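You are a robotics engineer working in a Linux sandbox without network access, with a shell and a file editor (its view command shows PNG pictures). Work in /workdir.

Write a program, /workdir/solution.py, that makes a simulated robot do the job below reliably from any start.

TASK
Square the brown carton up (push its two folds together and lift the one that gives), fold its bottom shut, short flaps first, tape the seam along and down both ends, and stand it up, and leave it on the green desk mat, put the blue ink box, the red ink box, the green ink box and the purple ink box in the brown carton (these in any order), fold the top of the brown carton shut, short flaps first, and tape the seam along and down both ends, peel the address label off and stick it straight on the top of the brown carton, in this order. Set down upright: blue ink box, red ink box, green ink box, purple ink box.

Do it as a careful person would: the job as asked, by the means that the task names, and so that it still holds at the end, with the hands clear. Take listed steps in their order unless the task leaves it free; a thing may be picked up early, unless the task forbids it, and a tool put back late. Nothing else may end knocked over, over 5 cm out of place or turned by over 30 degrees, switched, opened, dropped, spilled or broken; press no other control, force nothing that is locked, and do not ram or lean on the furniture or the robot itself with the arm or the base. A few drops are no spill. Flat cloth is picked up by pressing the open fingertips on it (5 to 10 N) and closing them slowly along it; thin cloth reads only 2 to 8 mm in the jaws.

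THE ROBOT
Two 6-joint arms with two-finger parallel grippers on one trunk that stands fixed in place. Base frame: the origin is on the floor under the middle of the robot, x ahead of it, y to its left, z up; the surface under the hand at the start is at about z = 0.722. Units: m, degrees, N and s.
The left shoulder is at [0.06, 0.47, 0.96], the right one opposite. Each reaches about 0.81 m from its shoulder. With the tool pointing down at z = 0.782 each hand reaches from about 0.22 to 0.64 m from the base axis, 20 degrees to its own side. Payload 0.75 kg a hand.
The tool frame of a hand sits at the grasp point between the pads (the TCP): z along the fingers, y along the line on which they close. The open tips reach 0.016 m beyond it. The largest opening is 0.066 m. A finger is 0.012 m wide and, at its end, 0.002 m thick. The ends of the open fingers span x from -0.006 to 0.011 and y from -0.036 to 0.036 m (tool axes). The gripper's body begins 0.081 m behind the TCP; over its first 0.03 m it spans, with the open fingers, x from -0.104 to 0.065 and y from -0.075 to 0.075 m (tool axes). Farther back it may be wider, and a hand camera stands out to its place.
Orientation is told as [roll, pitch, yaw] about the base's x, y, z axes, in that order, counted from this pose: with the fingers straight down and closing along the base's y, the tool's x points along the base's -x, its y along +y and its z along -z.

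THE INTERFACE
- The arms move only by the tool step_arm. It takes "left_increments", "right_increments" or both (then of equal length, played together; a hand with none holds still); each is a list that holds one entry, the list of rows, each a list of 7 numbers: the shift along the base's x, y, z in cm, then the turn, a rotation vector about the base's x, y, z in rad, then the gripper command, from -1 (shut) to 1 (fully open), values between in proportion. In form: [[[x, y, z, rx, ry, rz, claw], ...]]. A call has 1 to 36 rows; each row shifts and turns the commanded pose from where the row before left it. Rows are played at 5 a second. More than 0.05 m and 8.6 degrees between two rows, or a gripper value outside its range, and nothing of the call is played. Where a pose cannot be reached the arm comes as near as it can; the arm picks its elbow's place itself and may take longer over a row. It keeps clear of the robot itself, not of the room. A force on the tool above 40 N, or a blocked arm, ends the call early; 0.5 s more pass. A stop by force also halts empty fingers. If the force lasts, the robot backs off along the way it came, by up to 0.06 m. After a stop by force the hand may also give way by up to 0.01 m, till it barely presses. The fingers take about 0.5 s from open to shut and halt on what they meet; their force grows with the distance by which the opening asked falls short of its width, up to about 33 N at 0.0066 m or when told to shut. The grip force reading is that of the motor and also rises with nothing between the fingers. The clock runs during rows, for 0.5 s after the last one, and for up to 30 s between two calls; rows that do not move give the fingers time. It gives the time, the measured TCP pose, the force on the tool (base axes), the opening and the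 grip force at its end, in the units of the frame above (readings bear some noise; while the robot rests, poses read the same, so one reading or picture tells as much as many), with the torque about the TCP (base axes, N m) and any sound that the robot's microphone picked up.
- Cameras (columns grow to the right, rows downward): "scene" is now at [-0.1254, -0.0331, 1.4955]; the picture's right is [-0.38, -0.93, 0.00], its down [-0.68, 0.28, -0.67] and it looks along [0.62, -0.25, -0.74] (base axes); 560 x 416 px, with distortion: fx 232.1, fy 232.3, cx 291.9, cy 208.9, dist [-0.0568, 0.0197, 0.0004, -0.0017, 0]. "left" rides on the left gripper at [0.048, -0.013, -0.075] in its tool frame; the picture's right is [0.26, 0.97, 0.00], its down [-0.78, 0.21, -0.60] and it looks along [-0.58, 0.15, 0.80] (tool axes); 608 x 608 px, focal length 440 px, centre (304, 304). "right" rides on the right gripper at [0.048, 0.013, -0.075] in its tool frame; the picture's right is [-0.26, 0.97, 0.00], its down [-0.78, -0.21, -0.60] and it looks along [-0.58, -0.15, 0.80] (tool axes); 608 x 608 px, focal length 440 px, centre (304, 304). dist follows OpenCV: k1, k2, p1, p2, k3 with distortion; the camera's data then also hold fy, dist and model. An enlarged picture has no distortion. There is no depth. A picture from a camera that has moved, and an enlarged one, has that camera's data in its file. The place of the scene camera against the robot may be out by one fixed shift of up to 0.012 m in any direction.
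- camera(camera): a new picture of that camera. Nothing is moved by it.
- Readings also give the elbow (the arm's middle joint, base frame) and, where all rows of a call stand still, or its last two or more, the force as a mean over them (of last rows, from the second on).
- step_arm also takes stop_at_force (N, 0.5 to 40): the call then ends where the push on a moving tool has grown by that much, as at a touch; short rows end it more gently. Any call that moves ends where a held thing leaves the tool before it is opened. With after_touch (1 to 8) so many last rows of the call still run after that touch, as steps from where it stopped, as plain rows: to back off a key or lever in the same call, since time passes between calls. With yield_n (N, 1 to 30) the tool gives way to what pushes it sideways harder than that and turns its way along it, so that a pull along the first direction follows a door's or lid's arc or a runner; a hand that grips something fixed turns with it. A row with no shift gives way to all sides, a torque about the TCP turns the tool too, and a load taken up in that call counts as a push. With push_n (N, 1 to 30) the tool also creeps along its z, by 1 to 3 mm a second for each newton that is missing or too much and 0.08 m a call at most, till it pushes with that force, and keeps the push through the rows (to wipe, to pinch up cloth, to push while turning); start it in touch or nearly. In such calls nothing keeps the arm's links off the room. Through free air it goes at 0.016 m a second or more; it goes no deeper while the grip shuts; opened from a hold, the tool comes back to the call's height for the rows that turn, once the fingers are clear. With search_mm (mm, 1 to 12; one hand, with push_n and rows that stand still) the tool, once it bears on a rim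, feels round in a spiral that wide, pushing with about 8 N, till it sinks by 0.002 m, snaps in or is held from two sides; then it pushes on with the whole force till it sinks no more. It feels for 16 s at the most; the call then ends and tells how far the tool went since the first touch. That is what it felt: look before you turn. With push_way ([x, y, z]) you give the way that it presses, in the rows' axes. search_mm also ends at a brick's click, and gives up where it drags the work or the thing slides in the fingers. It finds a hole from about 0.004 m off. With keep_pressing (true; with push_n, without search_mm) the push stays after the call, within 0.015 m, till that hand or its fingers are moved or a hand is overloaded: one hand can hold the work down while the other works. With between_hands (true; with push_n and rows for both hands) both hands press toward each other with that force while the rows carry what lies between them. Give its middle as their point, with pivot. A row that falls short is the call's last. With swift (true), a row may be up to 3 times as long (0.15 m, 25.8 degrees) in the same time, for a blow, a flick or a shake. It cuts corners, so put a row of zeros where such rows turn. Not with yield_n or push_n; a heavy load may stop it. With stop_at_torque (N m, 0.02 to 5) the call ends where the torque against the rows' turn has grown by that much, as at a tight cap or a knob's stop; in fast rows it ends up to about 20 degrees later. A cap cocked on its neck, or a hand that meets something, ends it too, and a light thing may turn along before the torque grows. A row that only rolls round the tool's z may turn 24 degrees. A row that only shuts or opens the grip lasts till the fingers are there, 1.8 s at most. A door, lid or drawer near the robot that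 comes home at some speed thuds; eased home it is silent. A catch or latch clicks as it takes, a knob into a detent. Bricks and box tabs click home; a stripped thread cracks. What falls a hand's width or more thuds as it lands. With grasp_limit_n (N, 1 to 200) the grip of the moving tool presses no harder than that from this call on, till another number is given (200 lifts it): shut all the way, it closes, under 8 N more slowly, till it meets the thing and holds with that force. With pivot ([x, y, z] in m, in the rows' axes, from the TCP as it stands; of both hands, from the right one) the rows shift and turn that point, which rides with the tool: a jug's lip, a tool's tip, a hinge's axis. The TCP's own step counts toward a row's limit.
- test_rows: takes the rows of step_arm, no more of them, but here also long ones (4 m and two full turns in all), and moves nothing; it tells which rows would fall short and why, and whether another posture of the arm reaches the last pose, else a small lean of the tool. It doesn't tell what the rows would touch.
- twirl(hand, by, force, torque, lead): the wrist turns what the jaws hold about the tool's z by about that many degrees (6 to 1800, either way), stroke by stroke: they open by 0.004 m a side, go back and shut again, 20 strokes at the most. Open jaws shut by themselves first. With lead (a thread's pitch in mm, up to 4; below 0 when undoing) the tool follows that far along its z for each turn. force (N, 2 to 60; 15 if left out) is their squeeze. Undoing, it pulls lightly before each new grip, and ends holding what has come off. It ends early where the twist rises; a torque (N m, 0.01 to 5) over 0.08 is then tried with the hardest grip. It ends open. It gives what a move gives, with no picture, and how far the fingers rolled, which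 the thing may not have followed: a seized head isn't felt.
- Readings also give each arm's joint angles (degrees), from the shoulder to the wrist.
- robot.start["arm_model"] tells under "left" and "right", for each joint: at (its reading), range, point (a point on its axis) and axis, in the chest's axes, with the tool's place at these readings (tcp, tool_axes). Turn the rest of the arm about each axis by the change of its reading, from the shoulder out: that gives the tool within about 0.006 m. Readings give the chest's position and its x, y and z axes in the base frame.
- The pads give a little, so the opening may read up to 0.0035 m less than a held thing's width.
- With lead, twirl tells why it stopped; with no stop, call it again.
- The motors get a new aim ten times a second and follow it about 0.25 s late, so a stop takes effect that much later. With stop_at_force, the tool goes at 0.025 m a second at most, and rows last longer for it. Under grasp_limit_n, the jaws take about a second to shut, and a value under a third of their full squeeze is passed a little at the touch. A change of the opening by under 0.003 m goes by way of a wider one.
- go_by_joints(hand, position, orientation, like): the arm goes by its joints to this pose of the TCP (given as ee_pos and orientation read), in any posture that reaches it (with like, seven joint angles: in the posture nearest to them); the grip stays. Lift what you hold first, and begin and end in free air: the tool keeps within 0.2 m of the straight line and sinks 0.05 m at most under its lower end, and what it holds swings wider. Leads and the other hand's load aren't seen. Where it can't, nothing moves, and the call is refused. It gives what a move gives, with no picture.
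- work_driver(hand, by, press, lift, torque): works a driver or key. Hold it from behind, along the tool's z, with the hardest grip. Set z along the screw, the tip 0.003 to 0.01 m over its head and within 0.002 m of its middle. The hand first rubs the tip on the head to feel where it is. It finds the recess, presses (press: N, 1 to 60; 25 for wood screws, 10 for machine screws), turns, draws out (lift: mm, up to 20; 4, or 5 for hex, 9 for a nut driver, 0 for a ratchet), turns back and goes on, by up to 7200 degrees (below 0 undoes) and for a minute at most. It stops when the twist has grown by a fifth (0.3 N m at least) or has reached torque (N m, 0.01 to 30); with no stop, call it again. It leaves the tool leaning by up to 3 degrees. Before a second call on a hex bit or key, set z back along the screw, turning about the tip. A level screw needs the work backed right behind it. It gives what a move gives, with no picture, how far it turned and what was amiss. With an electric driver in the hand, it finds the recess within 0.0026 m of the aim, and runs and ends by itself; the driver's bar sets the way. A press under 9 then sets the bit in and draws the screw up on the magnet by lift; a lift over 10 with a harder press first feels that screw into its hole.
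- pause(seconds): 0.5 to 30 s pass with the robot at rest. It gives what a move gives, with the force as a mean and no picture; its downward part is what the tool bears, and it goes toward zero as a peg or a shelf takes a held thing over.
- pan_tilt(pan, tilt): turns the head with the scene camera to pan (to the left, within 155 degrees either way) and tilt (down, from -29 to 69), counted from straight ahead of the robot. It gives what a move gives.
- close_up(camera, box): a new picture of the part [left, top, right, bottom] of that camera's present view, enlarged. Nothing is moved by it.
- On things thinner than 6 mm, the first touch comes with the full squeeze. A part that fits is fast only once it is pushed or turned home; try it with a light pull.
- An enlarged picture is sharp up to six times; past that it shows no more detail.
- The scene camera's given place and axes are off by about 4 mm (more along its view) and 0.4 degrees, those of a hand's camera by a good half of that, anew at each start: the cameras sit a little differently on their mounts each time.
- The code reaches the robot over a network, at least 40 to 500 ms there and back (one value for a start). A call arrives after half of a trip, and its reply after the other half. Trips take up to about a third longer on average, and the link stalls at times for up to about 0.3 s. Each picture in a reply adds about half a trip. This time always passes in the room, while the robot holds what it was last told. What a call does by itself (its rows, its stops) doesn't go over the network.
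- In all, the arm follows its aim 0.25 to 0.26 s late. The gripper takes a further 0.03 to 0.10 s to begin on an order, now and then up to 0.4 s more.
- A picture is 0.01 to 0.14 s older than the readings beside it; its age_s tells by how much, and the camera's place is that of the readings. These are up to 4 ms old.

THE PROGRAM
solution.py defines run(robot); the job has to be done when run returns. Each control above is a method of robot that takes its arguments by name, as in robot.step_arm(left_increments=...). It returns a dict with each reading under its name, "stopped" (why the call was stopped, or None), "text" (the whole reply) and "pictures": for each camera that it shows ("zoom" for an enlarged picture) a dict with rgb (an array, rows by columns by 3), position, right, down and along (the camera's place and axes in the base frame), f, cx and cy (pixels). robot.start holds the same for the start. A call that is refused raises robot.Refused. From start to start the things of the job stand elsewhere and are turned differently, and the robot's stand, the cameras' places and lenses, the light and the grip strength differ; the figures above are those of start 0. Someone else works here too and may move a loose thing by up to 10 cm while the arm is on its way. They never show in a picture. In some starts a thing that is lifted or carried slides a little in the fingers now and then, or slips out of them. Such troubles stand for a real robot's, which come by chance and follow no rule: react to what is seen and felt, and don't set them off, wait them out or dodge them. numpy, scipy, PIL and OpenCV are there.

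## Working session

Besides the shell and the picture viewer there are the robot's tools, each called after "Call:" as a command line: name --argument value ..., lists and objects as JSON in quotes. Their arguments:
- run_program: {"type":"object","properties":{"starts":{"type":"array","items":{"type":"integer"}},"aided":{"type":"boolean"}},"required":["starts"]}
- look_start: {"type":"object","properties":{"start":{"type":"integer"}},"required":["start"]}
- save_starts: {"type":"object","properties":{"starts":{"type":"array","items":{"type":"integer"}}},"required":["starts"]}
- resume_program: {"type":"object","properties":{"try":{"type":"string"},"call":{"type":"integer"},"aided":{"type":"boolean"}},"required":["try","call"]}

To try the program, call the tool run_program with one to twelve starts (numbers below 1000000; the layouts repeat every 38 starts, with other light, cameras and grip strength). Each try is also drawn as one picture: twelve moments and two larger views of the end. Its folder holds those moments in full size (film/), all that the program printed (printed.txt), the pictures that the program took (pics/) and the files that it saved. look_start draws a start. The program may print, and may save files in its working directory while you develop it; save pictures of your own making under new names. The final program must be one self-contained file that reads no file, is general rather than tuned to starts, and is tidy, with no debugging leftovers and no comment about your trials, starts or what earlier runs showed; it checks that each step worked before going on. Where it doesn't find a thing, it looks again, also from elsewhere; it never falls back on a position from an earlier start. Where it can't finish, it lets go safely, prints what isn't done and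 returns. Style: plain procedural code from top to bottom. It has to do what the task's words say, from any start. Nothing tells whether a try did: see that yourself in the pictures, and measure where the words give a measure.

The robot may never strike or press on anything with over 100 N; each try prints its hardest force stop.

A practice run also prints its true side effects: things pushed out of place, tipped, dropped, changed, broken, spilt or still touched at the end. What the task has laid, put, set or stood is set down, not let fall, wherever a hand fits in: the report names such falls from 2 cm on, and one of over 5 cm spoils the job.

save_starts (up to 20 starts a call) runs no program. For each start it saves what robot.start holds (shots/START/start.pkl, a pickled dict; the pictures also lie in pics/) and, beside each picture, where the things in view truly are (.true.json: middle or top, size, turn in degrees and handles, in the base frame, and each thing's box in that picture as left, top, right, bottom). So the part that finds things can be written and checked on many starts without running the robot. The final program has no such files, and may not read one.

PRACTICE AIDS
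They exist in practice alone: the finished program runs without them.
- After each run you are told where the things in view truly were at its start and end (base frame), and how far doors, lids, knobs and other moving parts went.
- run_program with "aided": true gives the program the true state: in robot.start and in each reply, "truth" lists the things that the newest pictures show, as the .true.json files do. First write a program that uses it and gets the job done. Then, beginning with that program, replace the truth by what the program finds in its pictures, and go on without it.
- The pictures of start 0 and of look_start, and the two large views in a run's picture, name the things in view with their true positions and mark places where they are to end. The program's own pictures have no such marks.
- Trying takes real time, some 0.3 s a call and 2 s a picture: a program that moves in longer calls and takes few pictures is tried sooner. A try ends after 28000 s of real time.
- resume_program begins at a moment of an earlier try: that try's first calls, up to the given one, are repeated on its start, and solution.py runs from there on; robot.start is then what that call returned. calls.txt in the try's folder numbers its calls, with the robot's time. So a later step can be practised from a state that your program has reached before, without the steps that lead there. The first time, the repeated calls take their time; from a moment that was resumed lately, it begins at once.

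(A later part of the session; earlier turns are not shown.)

```bash
cd /workdir; wc -l src/*.py; cat dev/harness.py; ls runs | tail -30
```

```text
   238 src/10_kin.py
   331 src/20_move.py
    97 src/25_plan.py
   270 src/30_see.py
   361 src/40_things.py
   138 src/45_find.py
   204 src/50_inks.py
   208 src/60_carton.py
   142 src/65_flaps.py
   221 src/70_tape.py
   104 src/75_pack.py
   111 src/80_label.py
   101 src/90_run.py
  2526 total
import sys,pickle,glob,time,os
os.environ.setdefault('OPENBLAS_NUM_THREADS','1')
for _f in sorted(glob.glob('/workdir/src/*.py')): exec(compile(open(_f).read(),_f,'exec'))
if 'run' in globals(): run_all=run
from PIL import Image
np.set_printoptions(legacy='1.25',precision=3,suppress=True,linewidth=200)
D=Record(n=0,k=0,truth={},log=sys.stdout,hist=[])
def force(hand): return np.array(W.reading[hand+'_ft_force'])
def L(*a,**k): print(*a,file=D.log,flush=True,**k)
def I(v): return ' '.join(str(int(round(x))) for x in np.ravel(v))
def mm(v): return I(np.array(v)*1000)
class Proxy:
    def __init__(s,r): s._r=r; s.start=r.start; s.Refused=r.Refused
    def __getattr__(s,name):
        def f(**kw):
            try: r=getattr(s._r,name)(**kw)
            except s.Refused as e: L('  !!',D.n,name,'REFUSED',str(e)[:250]); raise
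            D.n+=1
            if 'truth' in r: D.now={t['name']:t for t in r['truth']}; D.truth={**D.truth,**D.now}
            if 'left_ee_pos' in r:
                ex=[l for l in r['text'].split('\n') if not l.startswith(('clock','left_','right_','chest','head','left joints','right joints','stops so'))]
                if ex: L('  !!',D.n,name,' / '.join(ex)[:220])
            return r
        return f
def state():
    s={k:v for k,v in vars(W).items() if k!='robot'}; s['head']=slim(W.head)
    if 'backdrop' in s: s['backdrop']=Record(view=slim(W.backdrop.view),brown=W.backdrop.brown)
    return s
def mark(name):
    wait(0.5)
    pickle.dump((D.n,state()),open(f'mark_{name}.pkl','wb')); L('== mark',name,'call',D.n,'t',W.reading['clock'])
def load(run,name):
    if isinstance(name,int):
        ms=glob.glob(f'/workdir/runs/{run}*/mark_*.pkl')
        if ms: vars(W).update(pickle.load(open(ms[0],'rb'))[1])
        D.n,st=name,pickle.load(open(glob.glob(f'/workdir/runs/{run}*/s*_{name}_*.pkl')[0],'rb'))[2]
    else: D.n,st=pickle.load(open(glob.glob(f'/workdir/runs/{run}*/mark_{name}.pkl')[0],'rb'))
    vars(W).update(st)
    D.run,D.n0=run,D.n; W.heard=[]
    for a in W.arm.values():
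        vars(a).setdefault('push',np.zeros(3))
        if a.load: vars(a.load).setdefault('contact',np.array([-.167,-.0315,.088]))
def begin(robot,run=None,name=None):
    D.log=open('log.txt','w'); P=Proxy(robot)
    if run: load(run,name)
    for f in sorted(glob.glob(f'/workdir/runs/{run}*/s*.pkl')):
        if int(f.split('/')[-1].split('_')[1])<=D.n: D.truth.update(pickle.load(open(f,'rb'))[1])
    D.now={t['name']:t for t in robot.start.get('truth',[])}; D.truth.update(D.now)
    W.robot=P; return P
def slim(v): return Record(**{k:x for k,x in vars(v).items() if k in('rgb','p','R','f','centre','dist')})
def keep(view,tag=''):
    D.k+=1; nm=f"s{D.k:02d}_{D.n}_{tag}"; Image.fromarray(view.rgb).save(nm+'.png')
    pickle.dump((slim(view),D.truth,state(),D.now),open(nm+'.pkl','wb')); return view
def zoom(c,r=0.2,tag=''): return keep(_look(np.array(c),r),tag)
def cam(h): return keep(hand_look(h),h)
def st(*hands,tag=''):
    for h in hands or HANDS:
        p,R=where(h); a=W.arm[h]
        L(D.n,tag,h[0],'p',mm(p),'e',mm(p-a.p),'|',I(np.degrees(to_rotvec(R@a.R.T))),'F',I(force(h)),'g',round(jaw_gap(h)*1000,1),*(('P',I(a.push)) if a.push.any() else ()))
def tw(p):
    "truth point -> my frame"
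    m=np.array([round((W.mat[0]-.02)/.05)*.05+.02,round((W.mat[1]-.01)/.05)*.05+.01,MAT_Z])
    return W.mat+turn(Z,W.mat_yaw)@(np.array(p)-m)
def tcarton():
    T=D.now; c=T.get('brown carton')
    L('   C',c and (mm(tw(c['centre'])),int(c['yaw']),c['tilt']),' '.join(''.join(w[0] for w in k.split()[2:])+str(round(t['now'],1 if 'wall' in k else None)) for k,t in sorted(T.items()) if 'now' in t and abs(t['now'])>0.5))
def wall(): 
    T=D.now
    for k in ('left','right'):
        if f'brown carton {k} wall' in T: return T[f'brown carton {k} wall']['now']
    return 180-T['brown carton back wall']['now'] if 'brown carton back wall' in T else -1
def touch_z(h,top,bottom,step=0.001):
    "lower in small steps; return model z of contact"
    p=W.arm[h].p.copy(); p[2]=top; move(h,pose(p),speed=0.05,rest=1); f0=force(h)[2]
    while p[2]>bottom:
        p=p-step*Z; move(h,pose(p),rest=1)
        if force(h)[2]>f0+4: break
    st(h,tag='touch'); return where(h)[0][2]
def tipof(R,way): # offset of the centre when the finger on the other side is at 0
    y=R[:,1]*np.sign(R[:,1]@way); return 0.033*y
def flat():
    c=D.truth['brown carton']; a=c['yaw']; u=heading(a)
    O=tw(c['centre']); O[2]=0.722
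    return a,u,heading(a+90),O-0.1*u,O+0.1*u,O+0.24*u
ROLLER_=np.array([0.139,-0.0505,0])
def tgun():
    g=D.now.get('red tape gun')
    if not g: return L('no gun')
    p,R=where('right'); c=(tw(g['centre'])-p)@R; hd=(tw(g['handles'][0])-p)@R
    d=c-hd; beta=np.degrees(np.arctan2(d[2],-d[0])); tw_=np.degrees(np.arcsin(d[1]/np.linalg.norm(d)))-10.8
    L('   G centre',mm(c),'beta',round(beta),'twist',round(tw_),[ (k,{a:b for a,b in t.items() if a not in('name','box')}) for k,t in D.truth.items() if 'tape' in k and 'gun' not in k])
    return c,beta
def gtool(roller,tilt,t):
    c,beta=W.g; Rtg=np.array([(-cos(beta),0,sin(beta)),(0,1,0),(-sin(beta),0,-cos(beta))]).T
    Rg=turn(np.cross(Z,t),tilt)@np.column_stack([-Z,-t,np.cross(Z,t)])
    R=Rg@Rtg.T
    return pose(roller-Rg@ROLLER_-R@c,R)
def tbox(T=None,show=True):
    "true carton pose: columns u, e2 (to front wall), h (bottom->top)"
    T=T or D.now; th=90
    for k,f in (('left',lambda a:a),('right',lambda a:a),('back',lambda a:180-a)):
        if f'brown carton {k} wall' in T: th=f(T[f'brown carton {k} wall']['now'])
    d=cos(th)*X-sin(th)*Y; n=sin(th)*X+cos(th)*Y
    mid={'front':-.07*d+.002*Y,'back':.07*d-.002*Y,'right':.1*X+.002*n,'left':-.1*X-.002*n}
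    a,b,fl=[],[],{}
    for k,m in mid.items():
        t=T.get('brown carton' if k=='front' else f'brown carton {k} wall')
        if t: a.append(m); b.append(tw(t['centre']))
        for e,s in (('bottom',-1),('top',1)):
            t=T.get(f'brown carton {k} {e} flap')
            if t: a.append(m+s*(.0555 if k in('front','back') else .0518)*Z); b.append(tw(t['pivot'])); fl[k[0]+e[0]]=t['now']
    if len(a)<3: return None
    a,b=np.array(a),np.array(b); R=Rotation.align_vectors(b-b.mean(0),a-a.mean(0))[0].as_matrix(); c=b.mean(0)-R@a.mean(0)
    if show: L('   B',mm(c),'yaw',round(yaw_of(R[:,0]),1),'up',np.round(np.degrees(np.arcsin(R[2]))).astype(int),'skew',round(th,1),' '.join(k+str(round(v)) for k,v in sorted(fl.items(),key=lambda kv:kv[0][::-1]) if abs(v)>0.5),*[(k,{a:b for a,b in t.items() if a not in('name','box')}) for k,t in T.items() if 'tape' in k and 'gun' not in k])
    return Record(c=c,R=R,skew=th,flaps=fl)
def clamp_R(way,out,lean):
    "fingers press along way; wrist offset toward out"
    z=sin(lean)*way-cos(lean)*out
    return frame(z,x=-out)
def gun_in_hand():
    g=D.now.get('red tape gun')
    if not g: return None
    p,R=where('right'); c=(tw(g['centre'])-p)@R; d=c-(tw(g['handles'][0])-p)@R
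    beta=np.degrees(np.arctan2(d[2],d[0])); tw_=np.degrees(np.arcsin(-d[1]/np.linalg.norm(d)))-10.8
    Rtg=leaning(0,beta,180).T@turn(Z,tw_)
    return p+R@c,R@Rtg,f"grip {mm(-c@Rtg)} b{beta:.0f} tw{tw_:.0f} gap {1000*jaw_gap('right'):.1f}/{W.reading['right_grip_force']:.0f}N"
def troller(E,t):
    "true roller place (along, across, up) from edge E, and tilt"
    g=gun_in_hand()
    if not g: return L('   no gun')
    c,Rg,s=g; r=c+Rg@ROLLER_-E; w=np.cross(Z,t)
    L('   roller',mm([r@t,r@w,r[2]]),'tilt',round(np.degrees(np.arctan2(-Rg[:,0]@t,-Rg[2,0]))),s)
def true_carton(T=None):
    b=tbox(T,False)
    if b is None: return None
    fl=np.array([[b.flaps.get(k+e,np.nan) for k in 'rflb'] for e in 'bt'])
    slant=.14*heading(-b.skew)
    return Record(p=b.c-b.R@(slant/2+.07*Y),R=b.R,skew=b.skew,flaps=fl)
def carton_error(c,T=None):
    t=true_carton(T)
    if t is None: return 'no truth'
    e=upper_end(c); same=c.R[:,0]@t.R[:,0]>0; tf=t.flaps if same else np.roll(t.flaps,2,1)
    F=lambda a:' '.join('-' if np.isnan(x) else str(round(x)) for x in a)
    return f"err {mm(c.p-t.p)} y{wrap(yaw_of(c.R[:,0])-yaw_of(t.R[:,0]),180):.1f} t{np.degrees(np.arccos(min(1,c.R[:,2]@t.R[:,2]))):.0f} skew {c.skew:.0f}/{t.skew:.0f} flaps {F(c.flaps[e])} / {F(tf[e])} ({F(tf[1-e])})"
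def posture_for(hand, *path):
    """The joint angles at the first way point from which the whole path goes best, or None."""
    best, best_score = None, -np.inf
    for q in postures(hand, path[0].p, path[0].R):
        start = {hand: Record(p=path[0].p, R=path[0].R, gap=0.0, q=q)}
        steps = straight_steps({hand: path}, 0.1, 30.0, start)
        if steps is None:
            continue
        angles = np.array([step[0] for step in steps[hand]])
        if np.abs(angles[:, 4]).min() < 10:
            continue
        wrist_room = min((angles - JOINT_LOW)[:, 3:].min(), (JOINT_HIGH - angles)[:, 3:].min())
        score = 20 * min(wrist_room, 12) - abs(q[3])
        if score > best_score:
            best, best_score = q, score
    return best


def approach(hand, *path, speed=0.18):
    """Travel to the first way point, in a posture from which the others can be reached."""
    q = posture_for(hand, *path)
    if q is None:
        raise Stuck("a place is out of the %s arm's reach" % hand)
    return travel(hand, q, path[0].gap, speed)


def debug(tag,pic=True):
    if tag=='mark': return None if pic in D.marked or not D.marking else (D.marked.add(pic),mark(pic))
    if tag=='trouble':
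        import traceback
        L('TROUBLE',D.n,repr(pic),[f'{t.name}:{t.lineno}' for t in traceback.extract_tb(pic.__traceback__) if t.name not in('g','steps','<lambda>','persist')])
        if D.marking: keep(_look(W.mat,.4),'trouble')
        return
    if not isinstance(pic,bool): return L(D.n,tag,pic)
    if tag in D.tags:
        if tag=='label':
            keep(_look(W.arm['left'].p if W.arm['left'].p[1]<.3 else W.carton.p+.06*Z,0.13),tag); t=D.now.get('address label')
            return L(D.n,'label',t and f"{mm(tw(t['centre']))} y{t['yaw']+90} t{t['tilt']} z {mm(t['foot_top_z'])}",*[f"{h[0]} e {mm(where(h)[0]-W.arm[h].p)} F {I(force(h))} |" for h in HANDS])
        if tag=='gun': keep(_look(W.arm['right'].p,0.22),tag); return L(D.n,'gun',(gun_in_hand() or '  -')[2])
        if pic: keep(_look(W.carton.p+.05*Z*(tag=='tape'),0.22),tag)
        if tag=='tape' and pic and W.arm['right'].load: troller(on_seam(0,0),-seam_of(W.carton))
        b=true_carton(); F=lambda a:' '.join('-' if np.isnan(x) else str(round(x)) for x in a)
        L(D.n,tag,*[f"{h[0]} e {mm(where(h)[0]-W.arm[h].p)} F {I(force(h))} |" for h in HANDS],b and f"{mm(b.p)} y{yaw_of(b.R[:,0]):.0f} up {I(np.degrees(np.arcsin(np.clip(b.R[2],-1,1))))} s{b.skew:.1f} {F(b.flaps[upper_end(b)]) if not is_lying(b) else ''}")
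D.tags=set(); _look=look; D.marked=set(); D.marking=False; D.tries=5
def _wrap(name,after):
    f=globals()[name]
    def g(*a,**k):
        t0=time.process_time(); r=f(*a,**k); D.dt=time.process_time()-t0; after(r,*a,**k); return r
    globals()[name]=g
def _err(th,name,per=360,off=0):
    t=D.now.get(name); return f"{name} {mm(th.p)} "+('' if not t else f"err {mm(th.p-tw(t['centre']))} y{wrap(yaw_of(th.R[:,0])-t['yaw']-off,per):.0f} tilt{t['tilt']}")
def _fmt(c): return ','.join(mm(x) if isinstance(x,np.ndarray) else '%.3g'%x for x in c)
def _chosen(r,path_of,choices,*a,**k):
    if sys._getframe(2).f_code.co_name not in('can_take_ink',): L(D.n,'choose',path_of.__qualname__.split('.')[0],r and ' '.join(f"{h[0]}({_fmt(w.choice)}) r{w.room:.2f}" for h,w in r.items()),'%.0fs'%D.dt)
    if sys._getframe(2).f_code.co_name=='get_ready' and (r is None or min(w.room for w in r.values())<.3): why(path_of,choices,*a,**k)
def _fitted(r,*a,**k): D.q=r[1]; D.fits=getattr(D,'fits',0)+1
def _seen(r,*a,**k): L(D.n,'carton',mm(W.carton.p[:2]),round(yaw_of(W.carton.R[:,0])),carton_error(W.carton),'q',I([100*D.q.seen,100*D.q.wrong,100*D.q.missed]),'x%d'%D.fits); D.fits=0
def trace():
    _wrap('look',lambda r,*a:keep(r)); _wrap('hand_look',lambda r,h:keep(r,h)); _wrap('choose',_chosen); _wrap('fit_carton',_fitted); _wrap('see_carton',_seen)
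    _wrap('see_ink',lambda r,n,*a,**k:L(D.n,_err(W.inks[n],n+' ink box',90)))
    _wrap('see_gun',lambda r,*a,**k:L(D.n,_err(W.gun,'red tape gun'))); _wrap('see_label',lambda r,*a:L(D.n,_err(W.label,'address label',360,90)))
    _wrap('bear_on',lambda r,*a:L(D.n,'bear',mm(r))); _wrap('feel_ground',lambda r,*a:L(D.n,'ground',{k[0]:round(v*1000,1) for k,v in r.items()}))
def steps(*todo):
    import traceback
    trace(); D.marking=True
    for name,f in todo:
        try: f(); mark(name)
        except Exception as e: L('FAIL',repr(e),[f'{t.name}:{t.lineno}' for t in traceback.extract_tb(e.__traceback__) if t.name not in('g','steps','<lambda>')]); keep(_look(W.mat,.4),'fail'); return
def resume(robot,name,runs='*'):
    "find the mark whose readings match the robot's"
    best=[]
    for f in sorted(glob.glob(f'/workdir/runs/{runs}/mark_{name}.pkl')):
        r=pickle.load(open(f,'rb'))[1]['reading']
        if 'clock' in robot.start: best.append((round(abs(r['clock']-robot.start['clock'])/20+sum(np.abs(np.subtract(r[h+'_joint angles'],robot.start[h+'_joint angles'])).sum() for h in HANDS),2),-len(best),f.split('/')[-2]))
    P=begin(robot,min(best)[2],name); L('resumed',min(best)); return P
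def why(path_of,choices,touching=(),ignore=(),*a,n=14,**k):
    "what limits each choice"
    for hand in choices:
        out=[]
        for choice in choices[hand][:n]:
            path=path_of(hand,*choice); best=(-9,'reach')
            for q in postures(hand,path[0].p,path[0].R):
                s=straight_steps({hand:path},.15,50.,{hand:Record(q=q,**vars(path[0]))})
                if not s: best=max(best,(-8,'limit' if all(postures(hand,p.p,p.R if p.R is not None else path[0].R) for p in path) else 'reach')); continue
                s=s[hand]; A=np.array([x for x,_ in s]); j=np.minimum(A-JOINT_LOW,JOINT_HIGH-A).min(0)
                c=[(j.min()/8,'J%d'%(j.argmin()+1)),((A[:,2].min()-22)/12,'elbow'),((np.abs(A[:,4]).min()-8)/10,'wrist')]
                for nm,bl in W.blocks.items():
                    if nm not in ignore and nm not in W.inks: c.append((min(min(gap_to_blocks(arm_balls(hand,x,load=False),bl)/.012,9 if nm in touching else gap_to_blocks(arm_balls(hand,x,g),bl)/.008) for x,g in s),nm))
                m=W.arm[other(hand)]
                if is_busy(other(hand)) and 'arm' not in ignore: c.append((min(gap_between(arm_balls(hand,x,g),arm_balls(other(hand),m.q,m.gap)) for x,g in s)/.015,'mate'))
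                best=max(best,min(c))
            out.append(f"({_fmt(choice)}){best[1]}"+('%.1f'%best[0] if best[0]>-8 else ''))
        L('   why',hand[0],*out)
def plan():
    return [(n,lambda f=f:persist(f,D.tries)) for n,(_,f) in zip('square long tape stand spread pack long2 tape2 label slide'.split(),STEPS)]+[('end',lambda:park(*HANDS))]
def part(after=None,upto='end'):
    p=plan(); n=[x[0] for x in p]
    return p[(n.index(after)+1 if after in n else 0):n.index(upto)+1]
072_start118
072_start120
072_start121
072_start123
072_start124
072_start127
072_start128
072_start129
072_start130
072_start131
073_start139
073_start140
073_start141
073_start142
074_start139
074_start140
074_start141
074_start142
075_start253
075_start254
075_start255
075_start256
075_start257
075_start258
075_start259
075_start260
075_start261
075_start262
075_start263
075_start264
```

```bash
cd /workdir; cat src/70_tape.py
```

```text
# ---------------------------------------------------------------- taping

# The fingertips' place and the tool's axes in the gun's axes: the lifted gun swings until its handle rests on the hand.
GUN_GRIP, GUN_HOLD = np.array([-0.046, -0.018, -0.02]), leaning(0, 48.5, 180)
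ROLLER_RADIUS = 0.012


def path_to_gun(hand, lean, swing):
    R, p = W.gun.R @ leaning(swing, lean, 180), W.gun.p + W.gun.R @ (GUN_GRIP + 0.001 * Z)
    return [pose(p + 0.085 * Z, R, 0.055), pose(p + 0.045 * Z, R), pose(p)]


def holds_gun():
    return 0.015 < jaw_gap("right") < 0.032


def seat_gun():
    """Lift the gun in a light grip, so that it swings until its handle rests on the hand; then grip it hard."""
    shift("right", 0.17 * Z, speed=0.05)
    set_jaws("right", 0.0, grasp_limit_n=200)
    debug("gun")


def take_gun():
    choices = [(lean, swing) for swing in (0, 5, -5, 10, -10) for lean in (22, 12, 32, 0)]
    for _ in range(3):
        above, near, down = get_ready("take the tape gun", path_to_gun, {"right": choices},
                                      lambda: see_gun(W.gun.p), ["desk"], ["gun"], False)["right"]
        move("right", near)
        settle("right")
        if move("right", down, speed=0.05, rest=1):
            set_jaws("right", 0.0, rest=5, grasp_limit_n=14)
            if holds_gun():
                balls = np.array([(*(ROLL + 0.027 * heading(yaw)), 0.033) for yaw in range(0, 360, 60)]
                                 + [(0.115, -0.033, 0, 0.036), (-0.09, -0.017, 0, 0.02), (-0.14, -0.017, 0, 0.02)])
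                balls[:, :3] = (balls[:, :3] - GUN_GRIP) @ GUN_HOLD
                W.arm["right"].load = Record(name="gun", mass=0.4, centre=(0.03 * X - GUN_GRIP) @ GUN_HOLD, balls=balls,
                                             contact=(ROLLER + 0.008 * Z - GUN_GRIP) @ GUN_HOLD)
                del W.blocks["gun"]
                if W.gun_left and dist(W.gun.p, W.gun_left.p) > 0.02:  # Someone has given it another place.
                    W.gun_home = W.gun
                W.gun_left = None
                return seat_gun()
            set_jaws("right", above.gap)
        move("right", above)
    raise Stuck("the tape gun cannot be gripped")


def put_gun_back():
    """Stand the gun on its nose and lower the handle, which turns in the fingers."""
    def path_of(hand, lean, swing):
        down = path_to_gun(hand, lean, swing)
        ahead, slopes = W.gun.R @ heading(swing), np.linspace(48 - lean, 3, 6)
        arc = [down[2].p + 0.19 * ((1 - cos(slope)) * ahead + sin(slope) * Z) for slope in slopes]
        return [pose(p, down[0].R, 0.0) for p in (arc[0] + 0.06 * Z, *arc, down[2].p + 0.002 * Z)]

    W.gun = W.gun_home
    choices = [(lean, swing) for swing in (0, 7, -7, 14, -14) for lean in (32, 22, 12, 0)]
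    ways = choose(path_of, {"right": choices}, ["desk"], move_inks=False)
    if not ways:
        raise Stuck("the tape gun cannot be put back")
    go_to_start(ways)
    move("right", *path_of("right", *ways["right"].choice), speed=0.04, rest=1)
    debug("gun")
    W.arm["right"].load = None
    move("right", pose(gap=0.022), pose(gap=0.03), pose(gap=0.055), rest=2)
    shift("right", 0.085 * Z)
    know_gun(W.gun)
    see_gun(W.gun.p)
    W.gun_left = W.gun


def on_seam(along, height):
    """The place that far along the seam from the carton's right end, and that high over its shut flaps."""
    return middle_of(W.carton) + (OUTSIDE[0] / 2 - along) * seam_of(W.carton) + (OUTSIDE[2] / 2 + height) * Z


def roller_at(along, height, tilt):
    """The hand's pose with the middle of the gun's roller there, and the handle tilted forward."""
    forward = -seam_of(W.carton)
    gun = turn(np.cross(Z, forward), tilt) @ np.column_stack([-Z, -forward, np.cross(Z, forward)])
    creep = (0.003 if along < 0.01 else -0.0035) * gun[:, 2]  # Pressed down, the gun turns a little in the fingers.
    return pose(on_seam(along, height) + creep - gun @ GUN_HOLD @ W.arm["right"].load.contact, gun @ GUN_HOLD, 0.0)


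def sight_roller():
    """The gun sits a little differently in each grip: see from its roll of tape how far to the side the roller is."""
    p, R = where("right")
    hub, axle = p + R @ GUN_HOLD.T @ (ROLL - GUN_GRIP), R @ GUN_HOLD[2]
    view = look(hub, 0.12)
    up, asides = unit(np.cross(axle, view.p - hub)), np.arange(-60, 61) / 1000
    front = np.array([hub + 0.054 * turn(axle, angle) @ np.cross(up, axle) for angle in range(-16, 17)])
    tape = sample((view.kind == TAPE).astype(np.float32), project(view, front[:, None] + asides[:, None] * axle))
    score = np.correlate(tape.mean(0), np.repeat([-3, 1, -3], [8, 49, 8]) / 49, "same")
    aside = 1.55 * np.average(asides, weights=np.maximum(score - score.max() + 0.1, 0))
    debug("orange", f"aside {1000 * aside:.0f} q {score.max():.2f}")
    if score.max() < 0.3 or abs(aside) > 0.035:
        raise Stuck("the tape gun sits askew in the hand")
    W.arm["right"].load.contact = (ROLLER + (aside + 0.008) * Z - GUN_GRIP) @ GUN_HOLD


def feel_roller():
    """With the roller on the carton's top, note how far it stands out from the hand."""
    arm = W.arm["right"]
    arm.load.contact = arm.load.contact + (where("right")[0][2] - arm.p[2] - 0.002) * GUN_HOLD[0]


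def roll_tape(path, push):
    """Press the roller on and roll it along the path."""
    beyond = bear_on("right", path[0], push)
    debug("tape")
    onward = [pose(aim.p + beyond, aim.R) for aim in path[1:]]
    went = not onward or move("right", *onward, speed=0.03, spin_speed=15, rest=1)
    if len(path) > 1: debug("tape")
    if not (went and holds_gun()):
        raise Stuck("the tape gun does not roll")


def hold_flaps_shut():
    """Press both long flaps flat with the left hand's open fingers, one on either side of the seam."""
    def path_of(hand, swing, lean, roll):
        R = leaning(yaw_of(seam_of(W.carton)) - swing, lean, roll)
        return [pose(on_seam(0.1, height), R, OPEN) for height in (0.08, 0.055, 0.005)]

    choices = [(swing, lean, roll) for roll in (0, 180) for swing in (0, 12, 22) for lean in (50, 44, 57)]
    _, near, down = get_ready("hold the flaps", path_of, {"left": choices}, lambda: see_carton(LONG), ignore=CARTON)["left"]
    move("left", near)
    settle("left")
    bear_on("left", down, -32 * Z)
    W.carton.flaps[upper_end(W.carton)] = 90
    know_carton(W.carton)
    debug("tape")


def hold_carton_down():
    """Press on the middle of the carton's top from its far side with the left hand."""
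    def path_of(hand, across, along, swing, lean):
        R, p = leaning(yaw_of(seam_of(W.carton)) - swing, lean), on_seam(along, 0.005)
        p = p + across * np.cross(Z, seam_of(W.carton))
        return [pose(p + 0.04 * Z - 0.1 * R[:, 2], R, 0.0), pose(p + 0.02 * Z), pose(p)]

    choices = list(product((0.015, 0.045), (0.11, 0.09, 0.07), (70, 60, 80, 52, 44), (58, 52, 65)))
    _, near, down = get_ready("hold the carton", path_of, {"left": choices}, lambda: None, CARTON, move_inks=False)["left"]
    move("left", near)
    bear_on("left", down, -28 * Z)


def tape_strokes(first, last):
    """The gun's strokes, with these tilts at the two ends: each has its way through the air and its way on the card."""
    r, end = ROLLER_RADIUS, OUTSIDE[0] + ROLLER_RADIUS
    strokes = [([(-0.03, 0.02, first + 15), (-0.03, -0.062, first)],
                [(0.017 - r, -0.062, first), (0.017 - r, -0.006, first)]),
               ([(-0.018, -0.004, first), (-0.015, 0.027, first + 5), (0.018, 0.027, first + 5)], [(0.018, r, first + 5)]),
               ([(0.014, 0.028, first + 5), (0.034, 0.028, 0)], [(0.034, r, 0), (0.055, r, 0)]),
               ([], [(0.055, r, 0), (0.1, r, 5), (0.15, r, 20), (0.201, r, last)]),
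               ([(end + 0.008, 0.022, last), (end + 0.008, -0.013, last)],
                [(end - 0.01, -0.013, last), (end - 0.01, -0.05, last)])]
    return [[[roller_at(*place) for place in part] for part in stroke] for stroke in strokes]


def lay_tape():
    """Roll the tape up the carton's right end, over the edge, along the seam and down the left end."""
    def path_of(hand, *tilts):
        return [aim for stroke in tape_strokes(*tilts) for part in stroke for aim in part]

    choices = [(first, last) for last in (55, 50, 62) for first in (-5, 1, 6)]
    ways = choose(path_of, {"right": choices}, CARTON, ["arm"], False)
    if not ways:
        raise Stuck("the tape gun does not reach the seam")
    go_to_start(ways)
    sight_roller()
    along = seam_of(W.carton)
    for number, push in enumerate([-7 * along, -11 * Z, -11 * Z, -11 * Z, 7 * along]):
        if number == 3:  # From here on the tape holds the flaps shut.
            feel_roller()
            ease_off("left")
            park("left")
        if number == 4:
            hold_carton_down()
        through_air, on_card = tape_strokes(*ways["right"].choice)[number]
        if through_air:
            relax("right")
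            move("right", *through_air, speed=0.05)
        if number == 0:
            settle("right")
        roll_tape(on_card, push)


def shows_tape(view, places, margin):
    """Whether there is tape, which is more orange than the card beside it, at all these places of the seam."""
    across = np.cross(Z, seam_of(W.carton))
    points = np.array([[on_seam(*place) + side * across for side in (-0.048, -0.008, 0.008, 0.048)] for place in places])
    orange = sample(cv2.blur(view.hue[..., 0] - view.hue[..., 1], (5, 5)), project(view, points))
    debug("orange", I(100 * (orange[:, 1:3].min(1) - orange[:, ::3].mean(1))))
    return (orange[:, 1:3].min(1) > orange[:, ::3].mean(1) + margin).all()


def is_taped():
    """Look at the seam and the left end from the head, and at the right end from the right hand."""
    def path_of(hand, swing, lean, roll):
        R = leaning(yaw_of(-seam_of(W.carton)) - swing, lean, roll)
        return [pose(looking_at(hand, on_seam(0, -0.02), R, 0.24) + 0.02 * Z, R, OPEN)]

    choices = [(swing, *stance) for swing in (25, 40, 55) for stance in ((10, 0), (0, 0), (70, 180), (60, 180))]
    get_ready("look at the tape", path_of, {"right": choices}, lambda: see_carton(LONG), move_inks=False)
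    view, depths = look(W.carton.p, 0.18), (-0.012, -0.032)
    return (shows_tape(hand_look("right"), [(0, depth) for depth in depths], 0.035)
            & shows_tape(view, [(along, 0) for along in np.linspace(0.013, 0.195, 14)], 0.15)
            & shows_tape(view, [(OUTSIDE[0], depth) for depth in depths], 0.045))


def tape_seam():
    hold_flaps_shut()
    take_gun()
    lay_tape()
    ease_off("right")
    ease_off("left")
    park("left")
    put_gun_back()
    if not is_taped():
        raise Stuck("the tape does not cover the whole seam")
```

```bash
cd /workdir; cat src/80_label.py src/90_run.py
```

```text
# ---------------------------------------------------------------- the label

LABEL_GRIP = 0.032  # The fingertips hold the label this far from its middle.


def peel_label():
    """Pinch the end of the label that juts out from its feeder, and draw it off."""
    def path_of(hand, lean, roll, swing):
        inward = W.label.R[:, 0]
        R, p = leaning(yaw_of(inward) + swing, lean, roll), W.label.p - LABEL_GRIP * inward + 0.003 * Z
        return [pose(p - 0.03 * inward + 0.06 * Z, R, 0.03), pose(p - 0.025 * inward, R), pose(p),
                pose(p - 0.025 * inward + 0.006 * Z, gap=0.0), pose(p - 0.035 * inward + 0.1 * Z)]

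    choices = [(lean, roll, 0) for lean in (72, 66, 60) for roll in (90, -90)]
    _, near, there, *off = get_ready("peel the label", path_of, {"left": choices},
                                     lambda: see_label(W.label.p), ["label"])["left"]
    move("left", near)
    settle("left")
    move("left", there, speed=0.03)
    debug("label")
    move("left", pose(gap=0.015), pose(gap=0.005), pose(gap=0.0), rest=4)
    debug("label")
    move("left", *off, speed=0.03)
    debug("label")
    balls = np.array(grid((-0.015, 0.015), (0,), (0.01, 0.035, 0.06), 0.02))
    W.arm["left"].load = Record(name="label", mass=0.0, centre=np.zeros(3), balls=balls, contact=np.zeros(3))


def on_label(along, across, height):
    """The place that far from the middle of where the label belongs: toward the right end, sideways and up."""
    return on_seam(OUTSIDE[0] / 2 - along, height) + (0.02 + across) * W.carton.R[:, 1]


def label_over_carton(p, slope, share):
    """By how many degrees the label is askew, if the head sees that share of it before the carton's top; else None."""
    view, yaw = look(p, 0.12), yaw_of(seam_of(W.carton))
    paper = solid(view, (view.kind == WHITE) & (view.light > 0.55), p, 0.016)
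    top = draw(view, [on_seam(OUTSIDE[0] / 2, 0) + rectangle(INSIDE - 0.008) @ W.carton.R.T], paper.shape) > 0
    match = shape_matcher(view, paper & top, of_kind(view, CARD, TAPE), 1.0)
    label, quality = fit_thing(match, label_faces, [Record(p=p, R=turn(Z, yaw) @ turn(Y, slope))], 0.006)
    debug("label", f"{mm(label.p - p)} y{wrap(yaw_of(label.R[:, 0]) - yaw):.1f} q {quality.seen:.2f} {quality.wrong:.2f}")
    return wrap(yaw_of(label.R[:, 0]) - yaw) if quality.seen > share and quality.wrong < 0.1 else None


def lay_label():
    """Lay the label on the carton, free end first; the left hand still holds the other end."""
    def path_of(hand, lean):
        R, length = leaning(yaw_of(seam_of(W.carton)), lean, roll), LABEL[0] / 2 + LABEL_GRIP
        arc = [on_label(LABEL[0] / 2 - length * cos(slope), 0, length * sin(slope) + 0.004) for slope in (40, 27, 14, 0)]
        return [pose(p, R, 0.0) for p in (arc[0] + 0.025 * Z, *arc)]

    def askew(share):
        return label_over_carton(path[1].p + LABEL_GRIP * (cos(34) * seam_of(W.carton) - sin(34) * Z), 34, share)

    roll = 90 * np.sign(W.arm["left"].R[2, 1] * leaning(0, 90, 90)[2, 1])
    path = get_ready("lay the label", path_of, {"left": [(62,), (66,), (57,), (70,)]}, see_carton, CARTON)["left"]
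    move("left", *path[:2], speed=0.05)
    settle("left")
    debug("label")
    if askew(0.1) is None:
        W.arm["left"].load = None
        raise Stuck("the address label is not in the fingers")
    off = askew(0.45) or 0.0
    spin = turn(Z, -off * (abs(off) > 3))
    move("left", *(pose(aim.p, spin @ aim.R) for aim in path[1:]), speed=0.025, rest=1)
    debug("label")
    W.arm["left"].push = -0.5 * Z


def press_label(places):
    """Press on these places of the label with the right fingertips."""
    for place in places:
        move("right", pose(on_label(*place, 0.014)), speed=0.05)
        bear_on("right", pose(on_label(*place, 0.002)), -14 * Z)
        relax("right")
        move("right", pose(on_label(*place, 0.014)), speed=0.05)


def stick_label():
    def path_of(hand, swing, lean, roll):
        R = leaning(yaw_of(seam_of(W.carton)) + swing, lean, roll)
        return [pose(on_label(0.034, 0, height), R, 0.0) for height in (0.06, 0.012, 0.003)]

    if label_over_carton(on_label(0, 0, 0), 0, 0.4) is None:
        if not W.arm["left"].load:
            peel_label()
        lay_label()
    choices = list(product((130, 110, 90), (25, 35), (0, 180)))
    get_ready("press the label", path_of, {"right": choices}, lambda: None, CARTON)
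    settle("right")
    press_label([(0.034, 0), (0.017, 0)])
    move("right", pose(on_label(0, 0, 0.014)), speed=0.05)
    bear_on("right", pose(on_label(0, 0, 0.002)), -14 * Z)
    debug("label")
    if W.arm["left"].load:  # The right hand holds the label down while the left fingers come off its glue.
        relax("left")
        W.arm["left"].load, p = None, W.arm["left"].p + 0.004 * Z
        move("left", pose(p, gap=0.01), rest=2)
        move("left", pose(p - 0.04 * seam_of(W.carton)), speed=0.02)
        debug("label")
        ease_off("left")
        park("left")
    relax("right")
    move("right", pose(on_label(0, 0, 0.014)), speed=0.05)
    press_label([(-0.017, 0), (-0.034, 0)])
    press_label([(along * way, 0.018 * way) for way in (1, -1) for along in (-0.034, 0, 0.034)])
    ease_off("right")
    park("right")
    debug("label")
    if label_over_carton(on_label(0, 0, 0), 0, 0.85) is None:
        raise Stuck("the address label does not lie on the carton")
# ---------------------------------------------------------------- the job

def shut_bottom():
    place = np.array([min(W.spot[0], 0.44), max(W.spot[1], -0.12), MAT_Z])
    stand_carton(BOTTOM, place)
    debug("mark", "up")
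    if flap_angles(LONG).max() < 25:
        fold_flaps(SHORT, (160, 160), (75, 75))
    debug("mark", "short")
    if abs(yaw_of(seam_of(W.carton)) - TAPING_YAW) > 9 or dist(W.carton.p[:2], place[:2]) > 0.04:
        carry(place, TAPING_YAW)
    debug("mark", "yaw")
    fold_long_flaps(37)


def tape_bottom():
    shut_bottom()
    tape_seam()


def stand_up():
    stand_carton(TOP, np.array([np.clip(W.spot[0], W.mat[0] - 0.04, W.mat[0] + 0.04), *W.mat[1:]]))
    drag_carton(W.spot, TAPING_YAW)


def shut_top():
    """The ink boxes keep the left short flap from being bent until it stays, so the left hand holds it down."""
    keep_at_spot()
    if flap_angles(LONG).max() < 25:
        fold_flaps(LONG, (-105, -105), (-49, -49))
        fold_flaps(SHORT, (125, BRACING), (30, -90))
        debug("mark", "short2")
        pin_short_flap()
        if flap_angle("right", SHORT) < 75:
            release_flaps(SHORT, bend_flaps(SHORT, {"right": 160}))
        fold_in_turn("right", bend_flaps(LONG, {"right": 90}))
    fold_long_flaps(32)


def tape_top():
    shut_top()
    tape_seam()


def let_go():
    """Take the hands off the work, put down the gun or the ink box that they hold, and park them."""
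    for hand in ("right", "left"):
        arm = W.arm[hand]
        if arm.load and arm.load.name != "label" and jaw_gap(hand) < 0.01:
            W.lost[arm.load.name], arm.load = arm.p, None
        if not arm.load and jaw_gap(hand) > arm.gap + 0.001:
            set_jaws(hand, min(jaw_gap(hand) + 0.012, OPEN), grasp_limit_n=200)
        if np.abs(arm.q - PARKED[hand]).max() > 1:
            ease_off(hand)
    park(*(hand for hand in HANDS if not W.arm[hand].load))
    for hand, arm in W.arm.items():
        if arm.load and arm.load.name == "gun":
            put_gun_back()
        elif arm.load and arm.load.name in INKS:
            set_ink_down(hand, [(p, yaw, 0.085) for p in free_places(0.04) for yaw in range(0, 360, 90)])
        park(hand)


def persist(step, tries=7):
    """Do a step of the job, from a fresh look at the desk; after a mishap, let go and begin it again."""
    for attempt in range(tries):
        try:
            if attempt:
                let_go()
            park(*HANDS)
            look_round()
            for name in INKS:
                stand_ink(name)
            return step()
        except (Stuck, W.robot.Refused) as trouble:
            debug("trouble", trouble)
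            if attempt == tries - 1:
                raise
            print("Beginning the step again:", trouble)


STEPS = [("square the carton up", square_up), ("fold its bottom shut", shut_bottom), ("tape its bottom", tape_bottom),
         ("stand it up", stand_up), ("open its top", spread_flaps), ("put the ink boxes in", pack_inks),
         ("fold its top shut", shut_top), ("tape its top", tape_top), ("stick the label on", stick_label),
         ("leave it on the mat", slide_onto_mat)]


def run(robot):
    to_do = list(STEPS)
    try:
        wake_up(robot)
        survey()
        while to_do:
            persist(to_do[0][1])
            del to_do[0]
        park(*HANDS)
        print("The job is done.")
    except (Stuck, robot.Refused) as trouble:
        print("Stopped: %s. Not done: %s." % (trouble, "; ".join(name for name, _ in to_do) or "park the hands"))
        with suppress(Stuck, robot.Refused):
            let_go()
```

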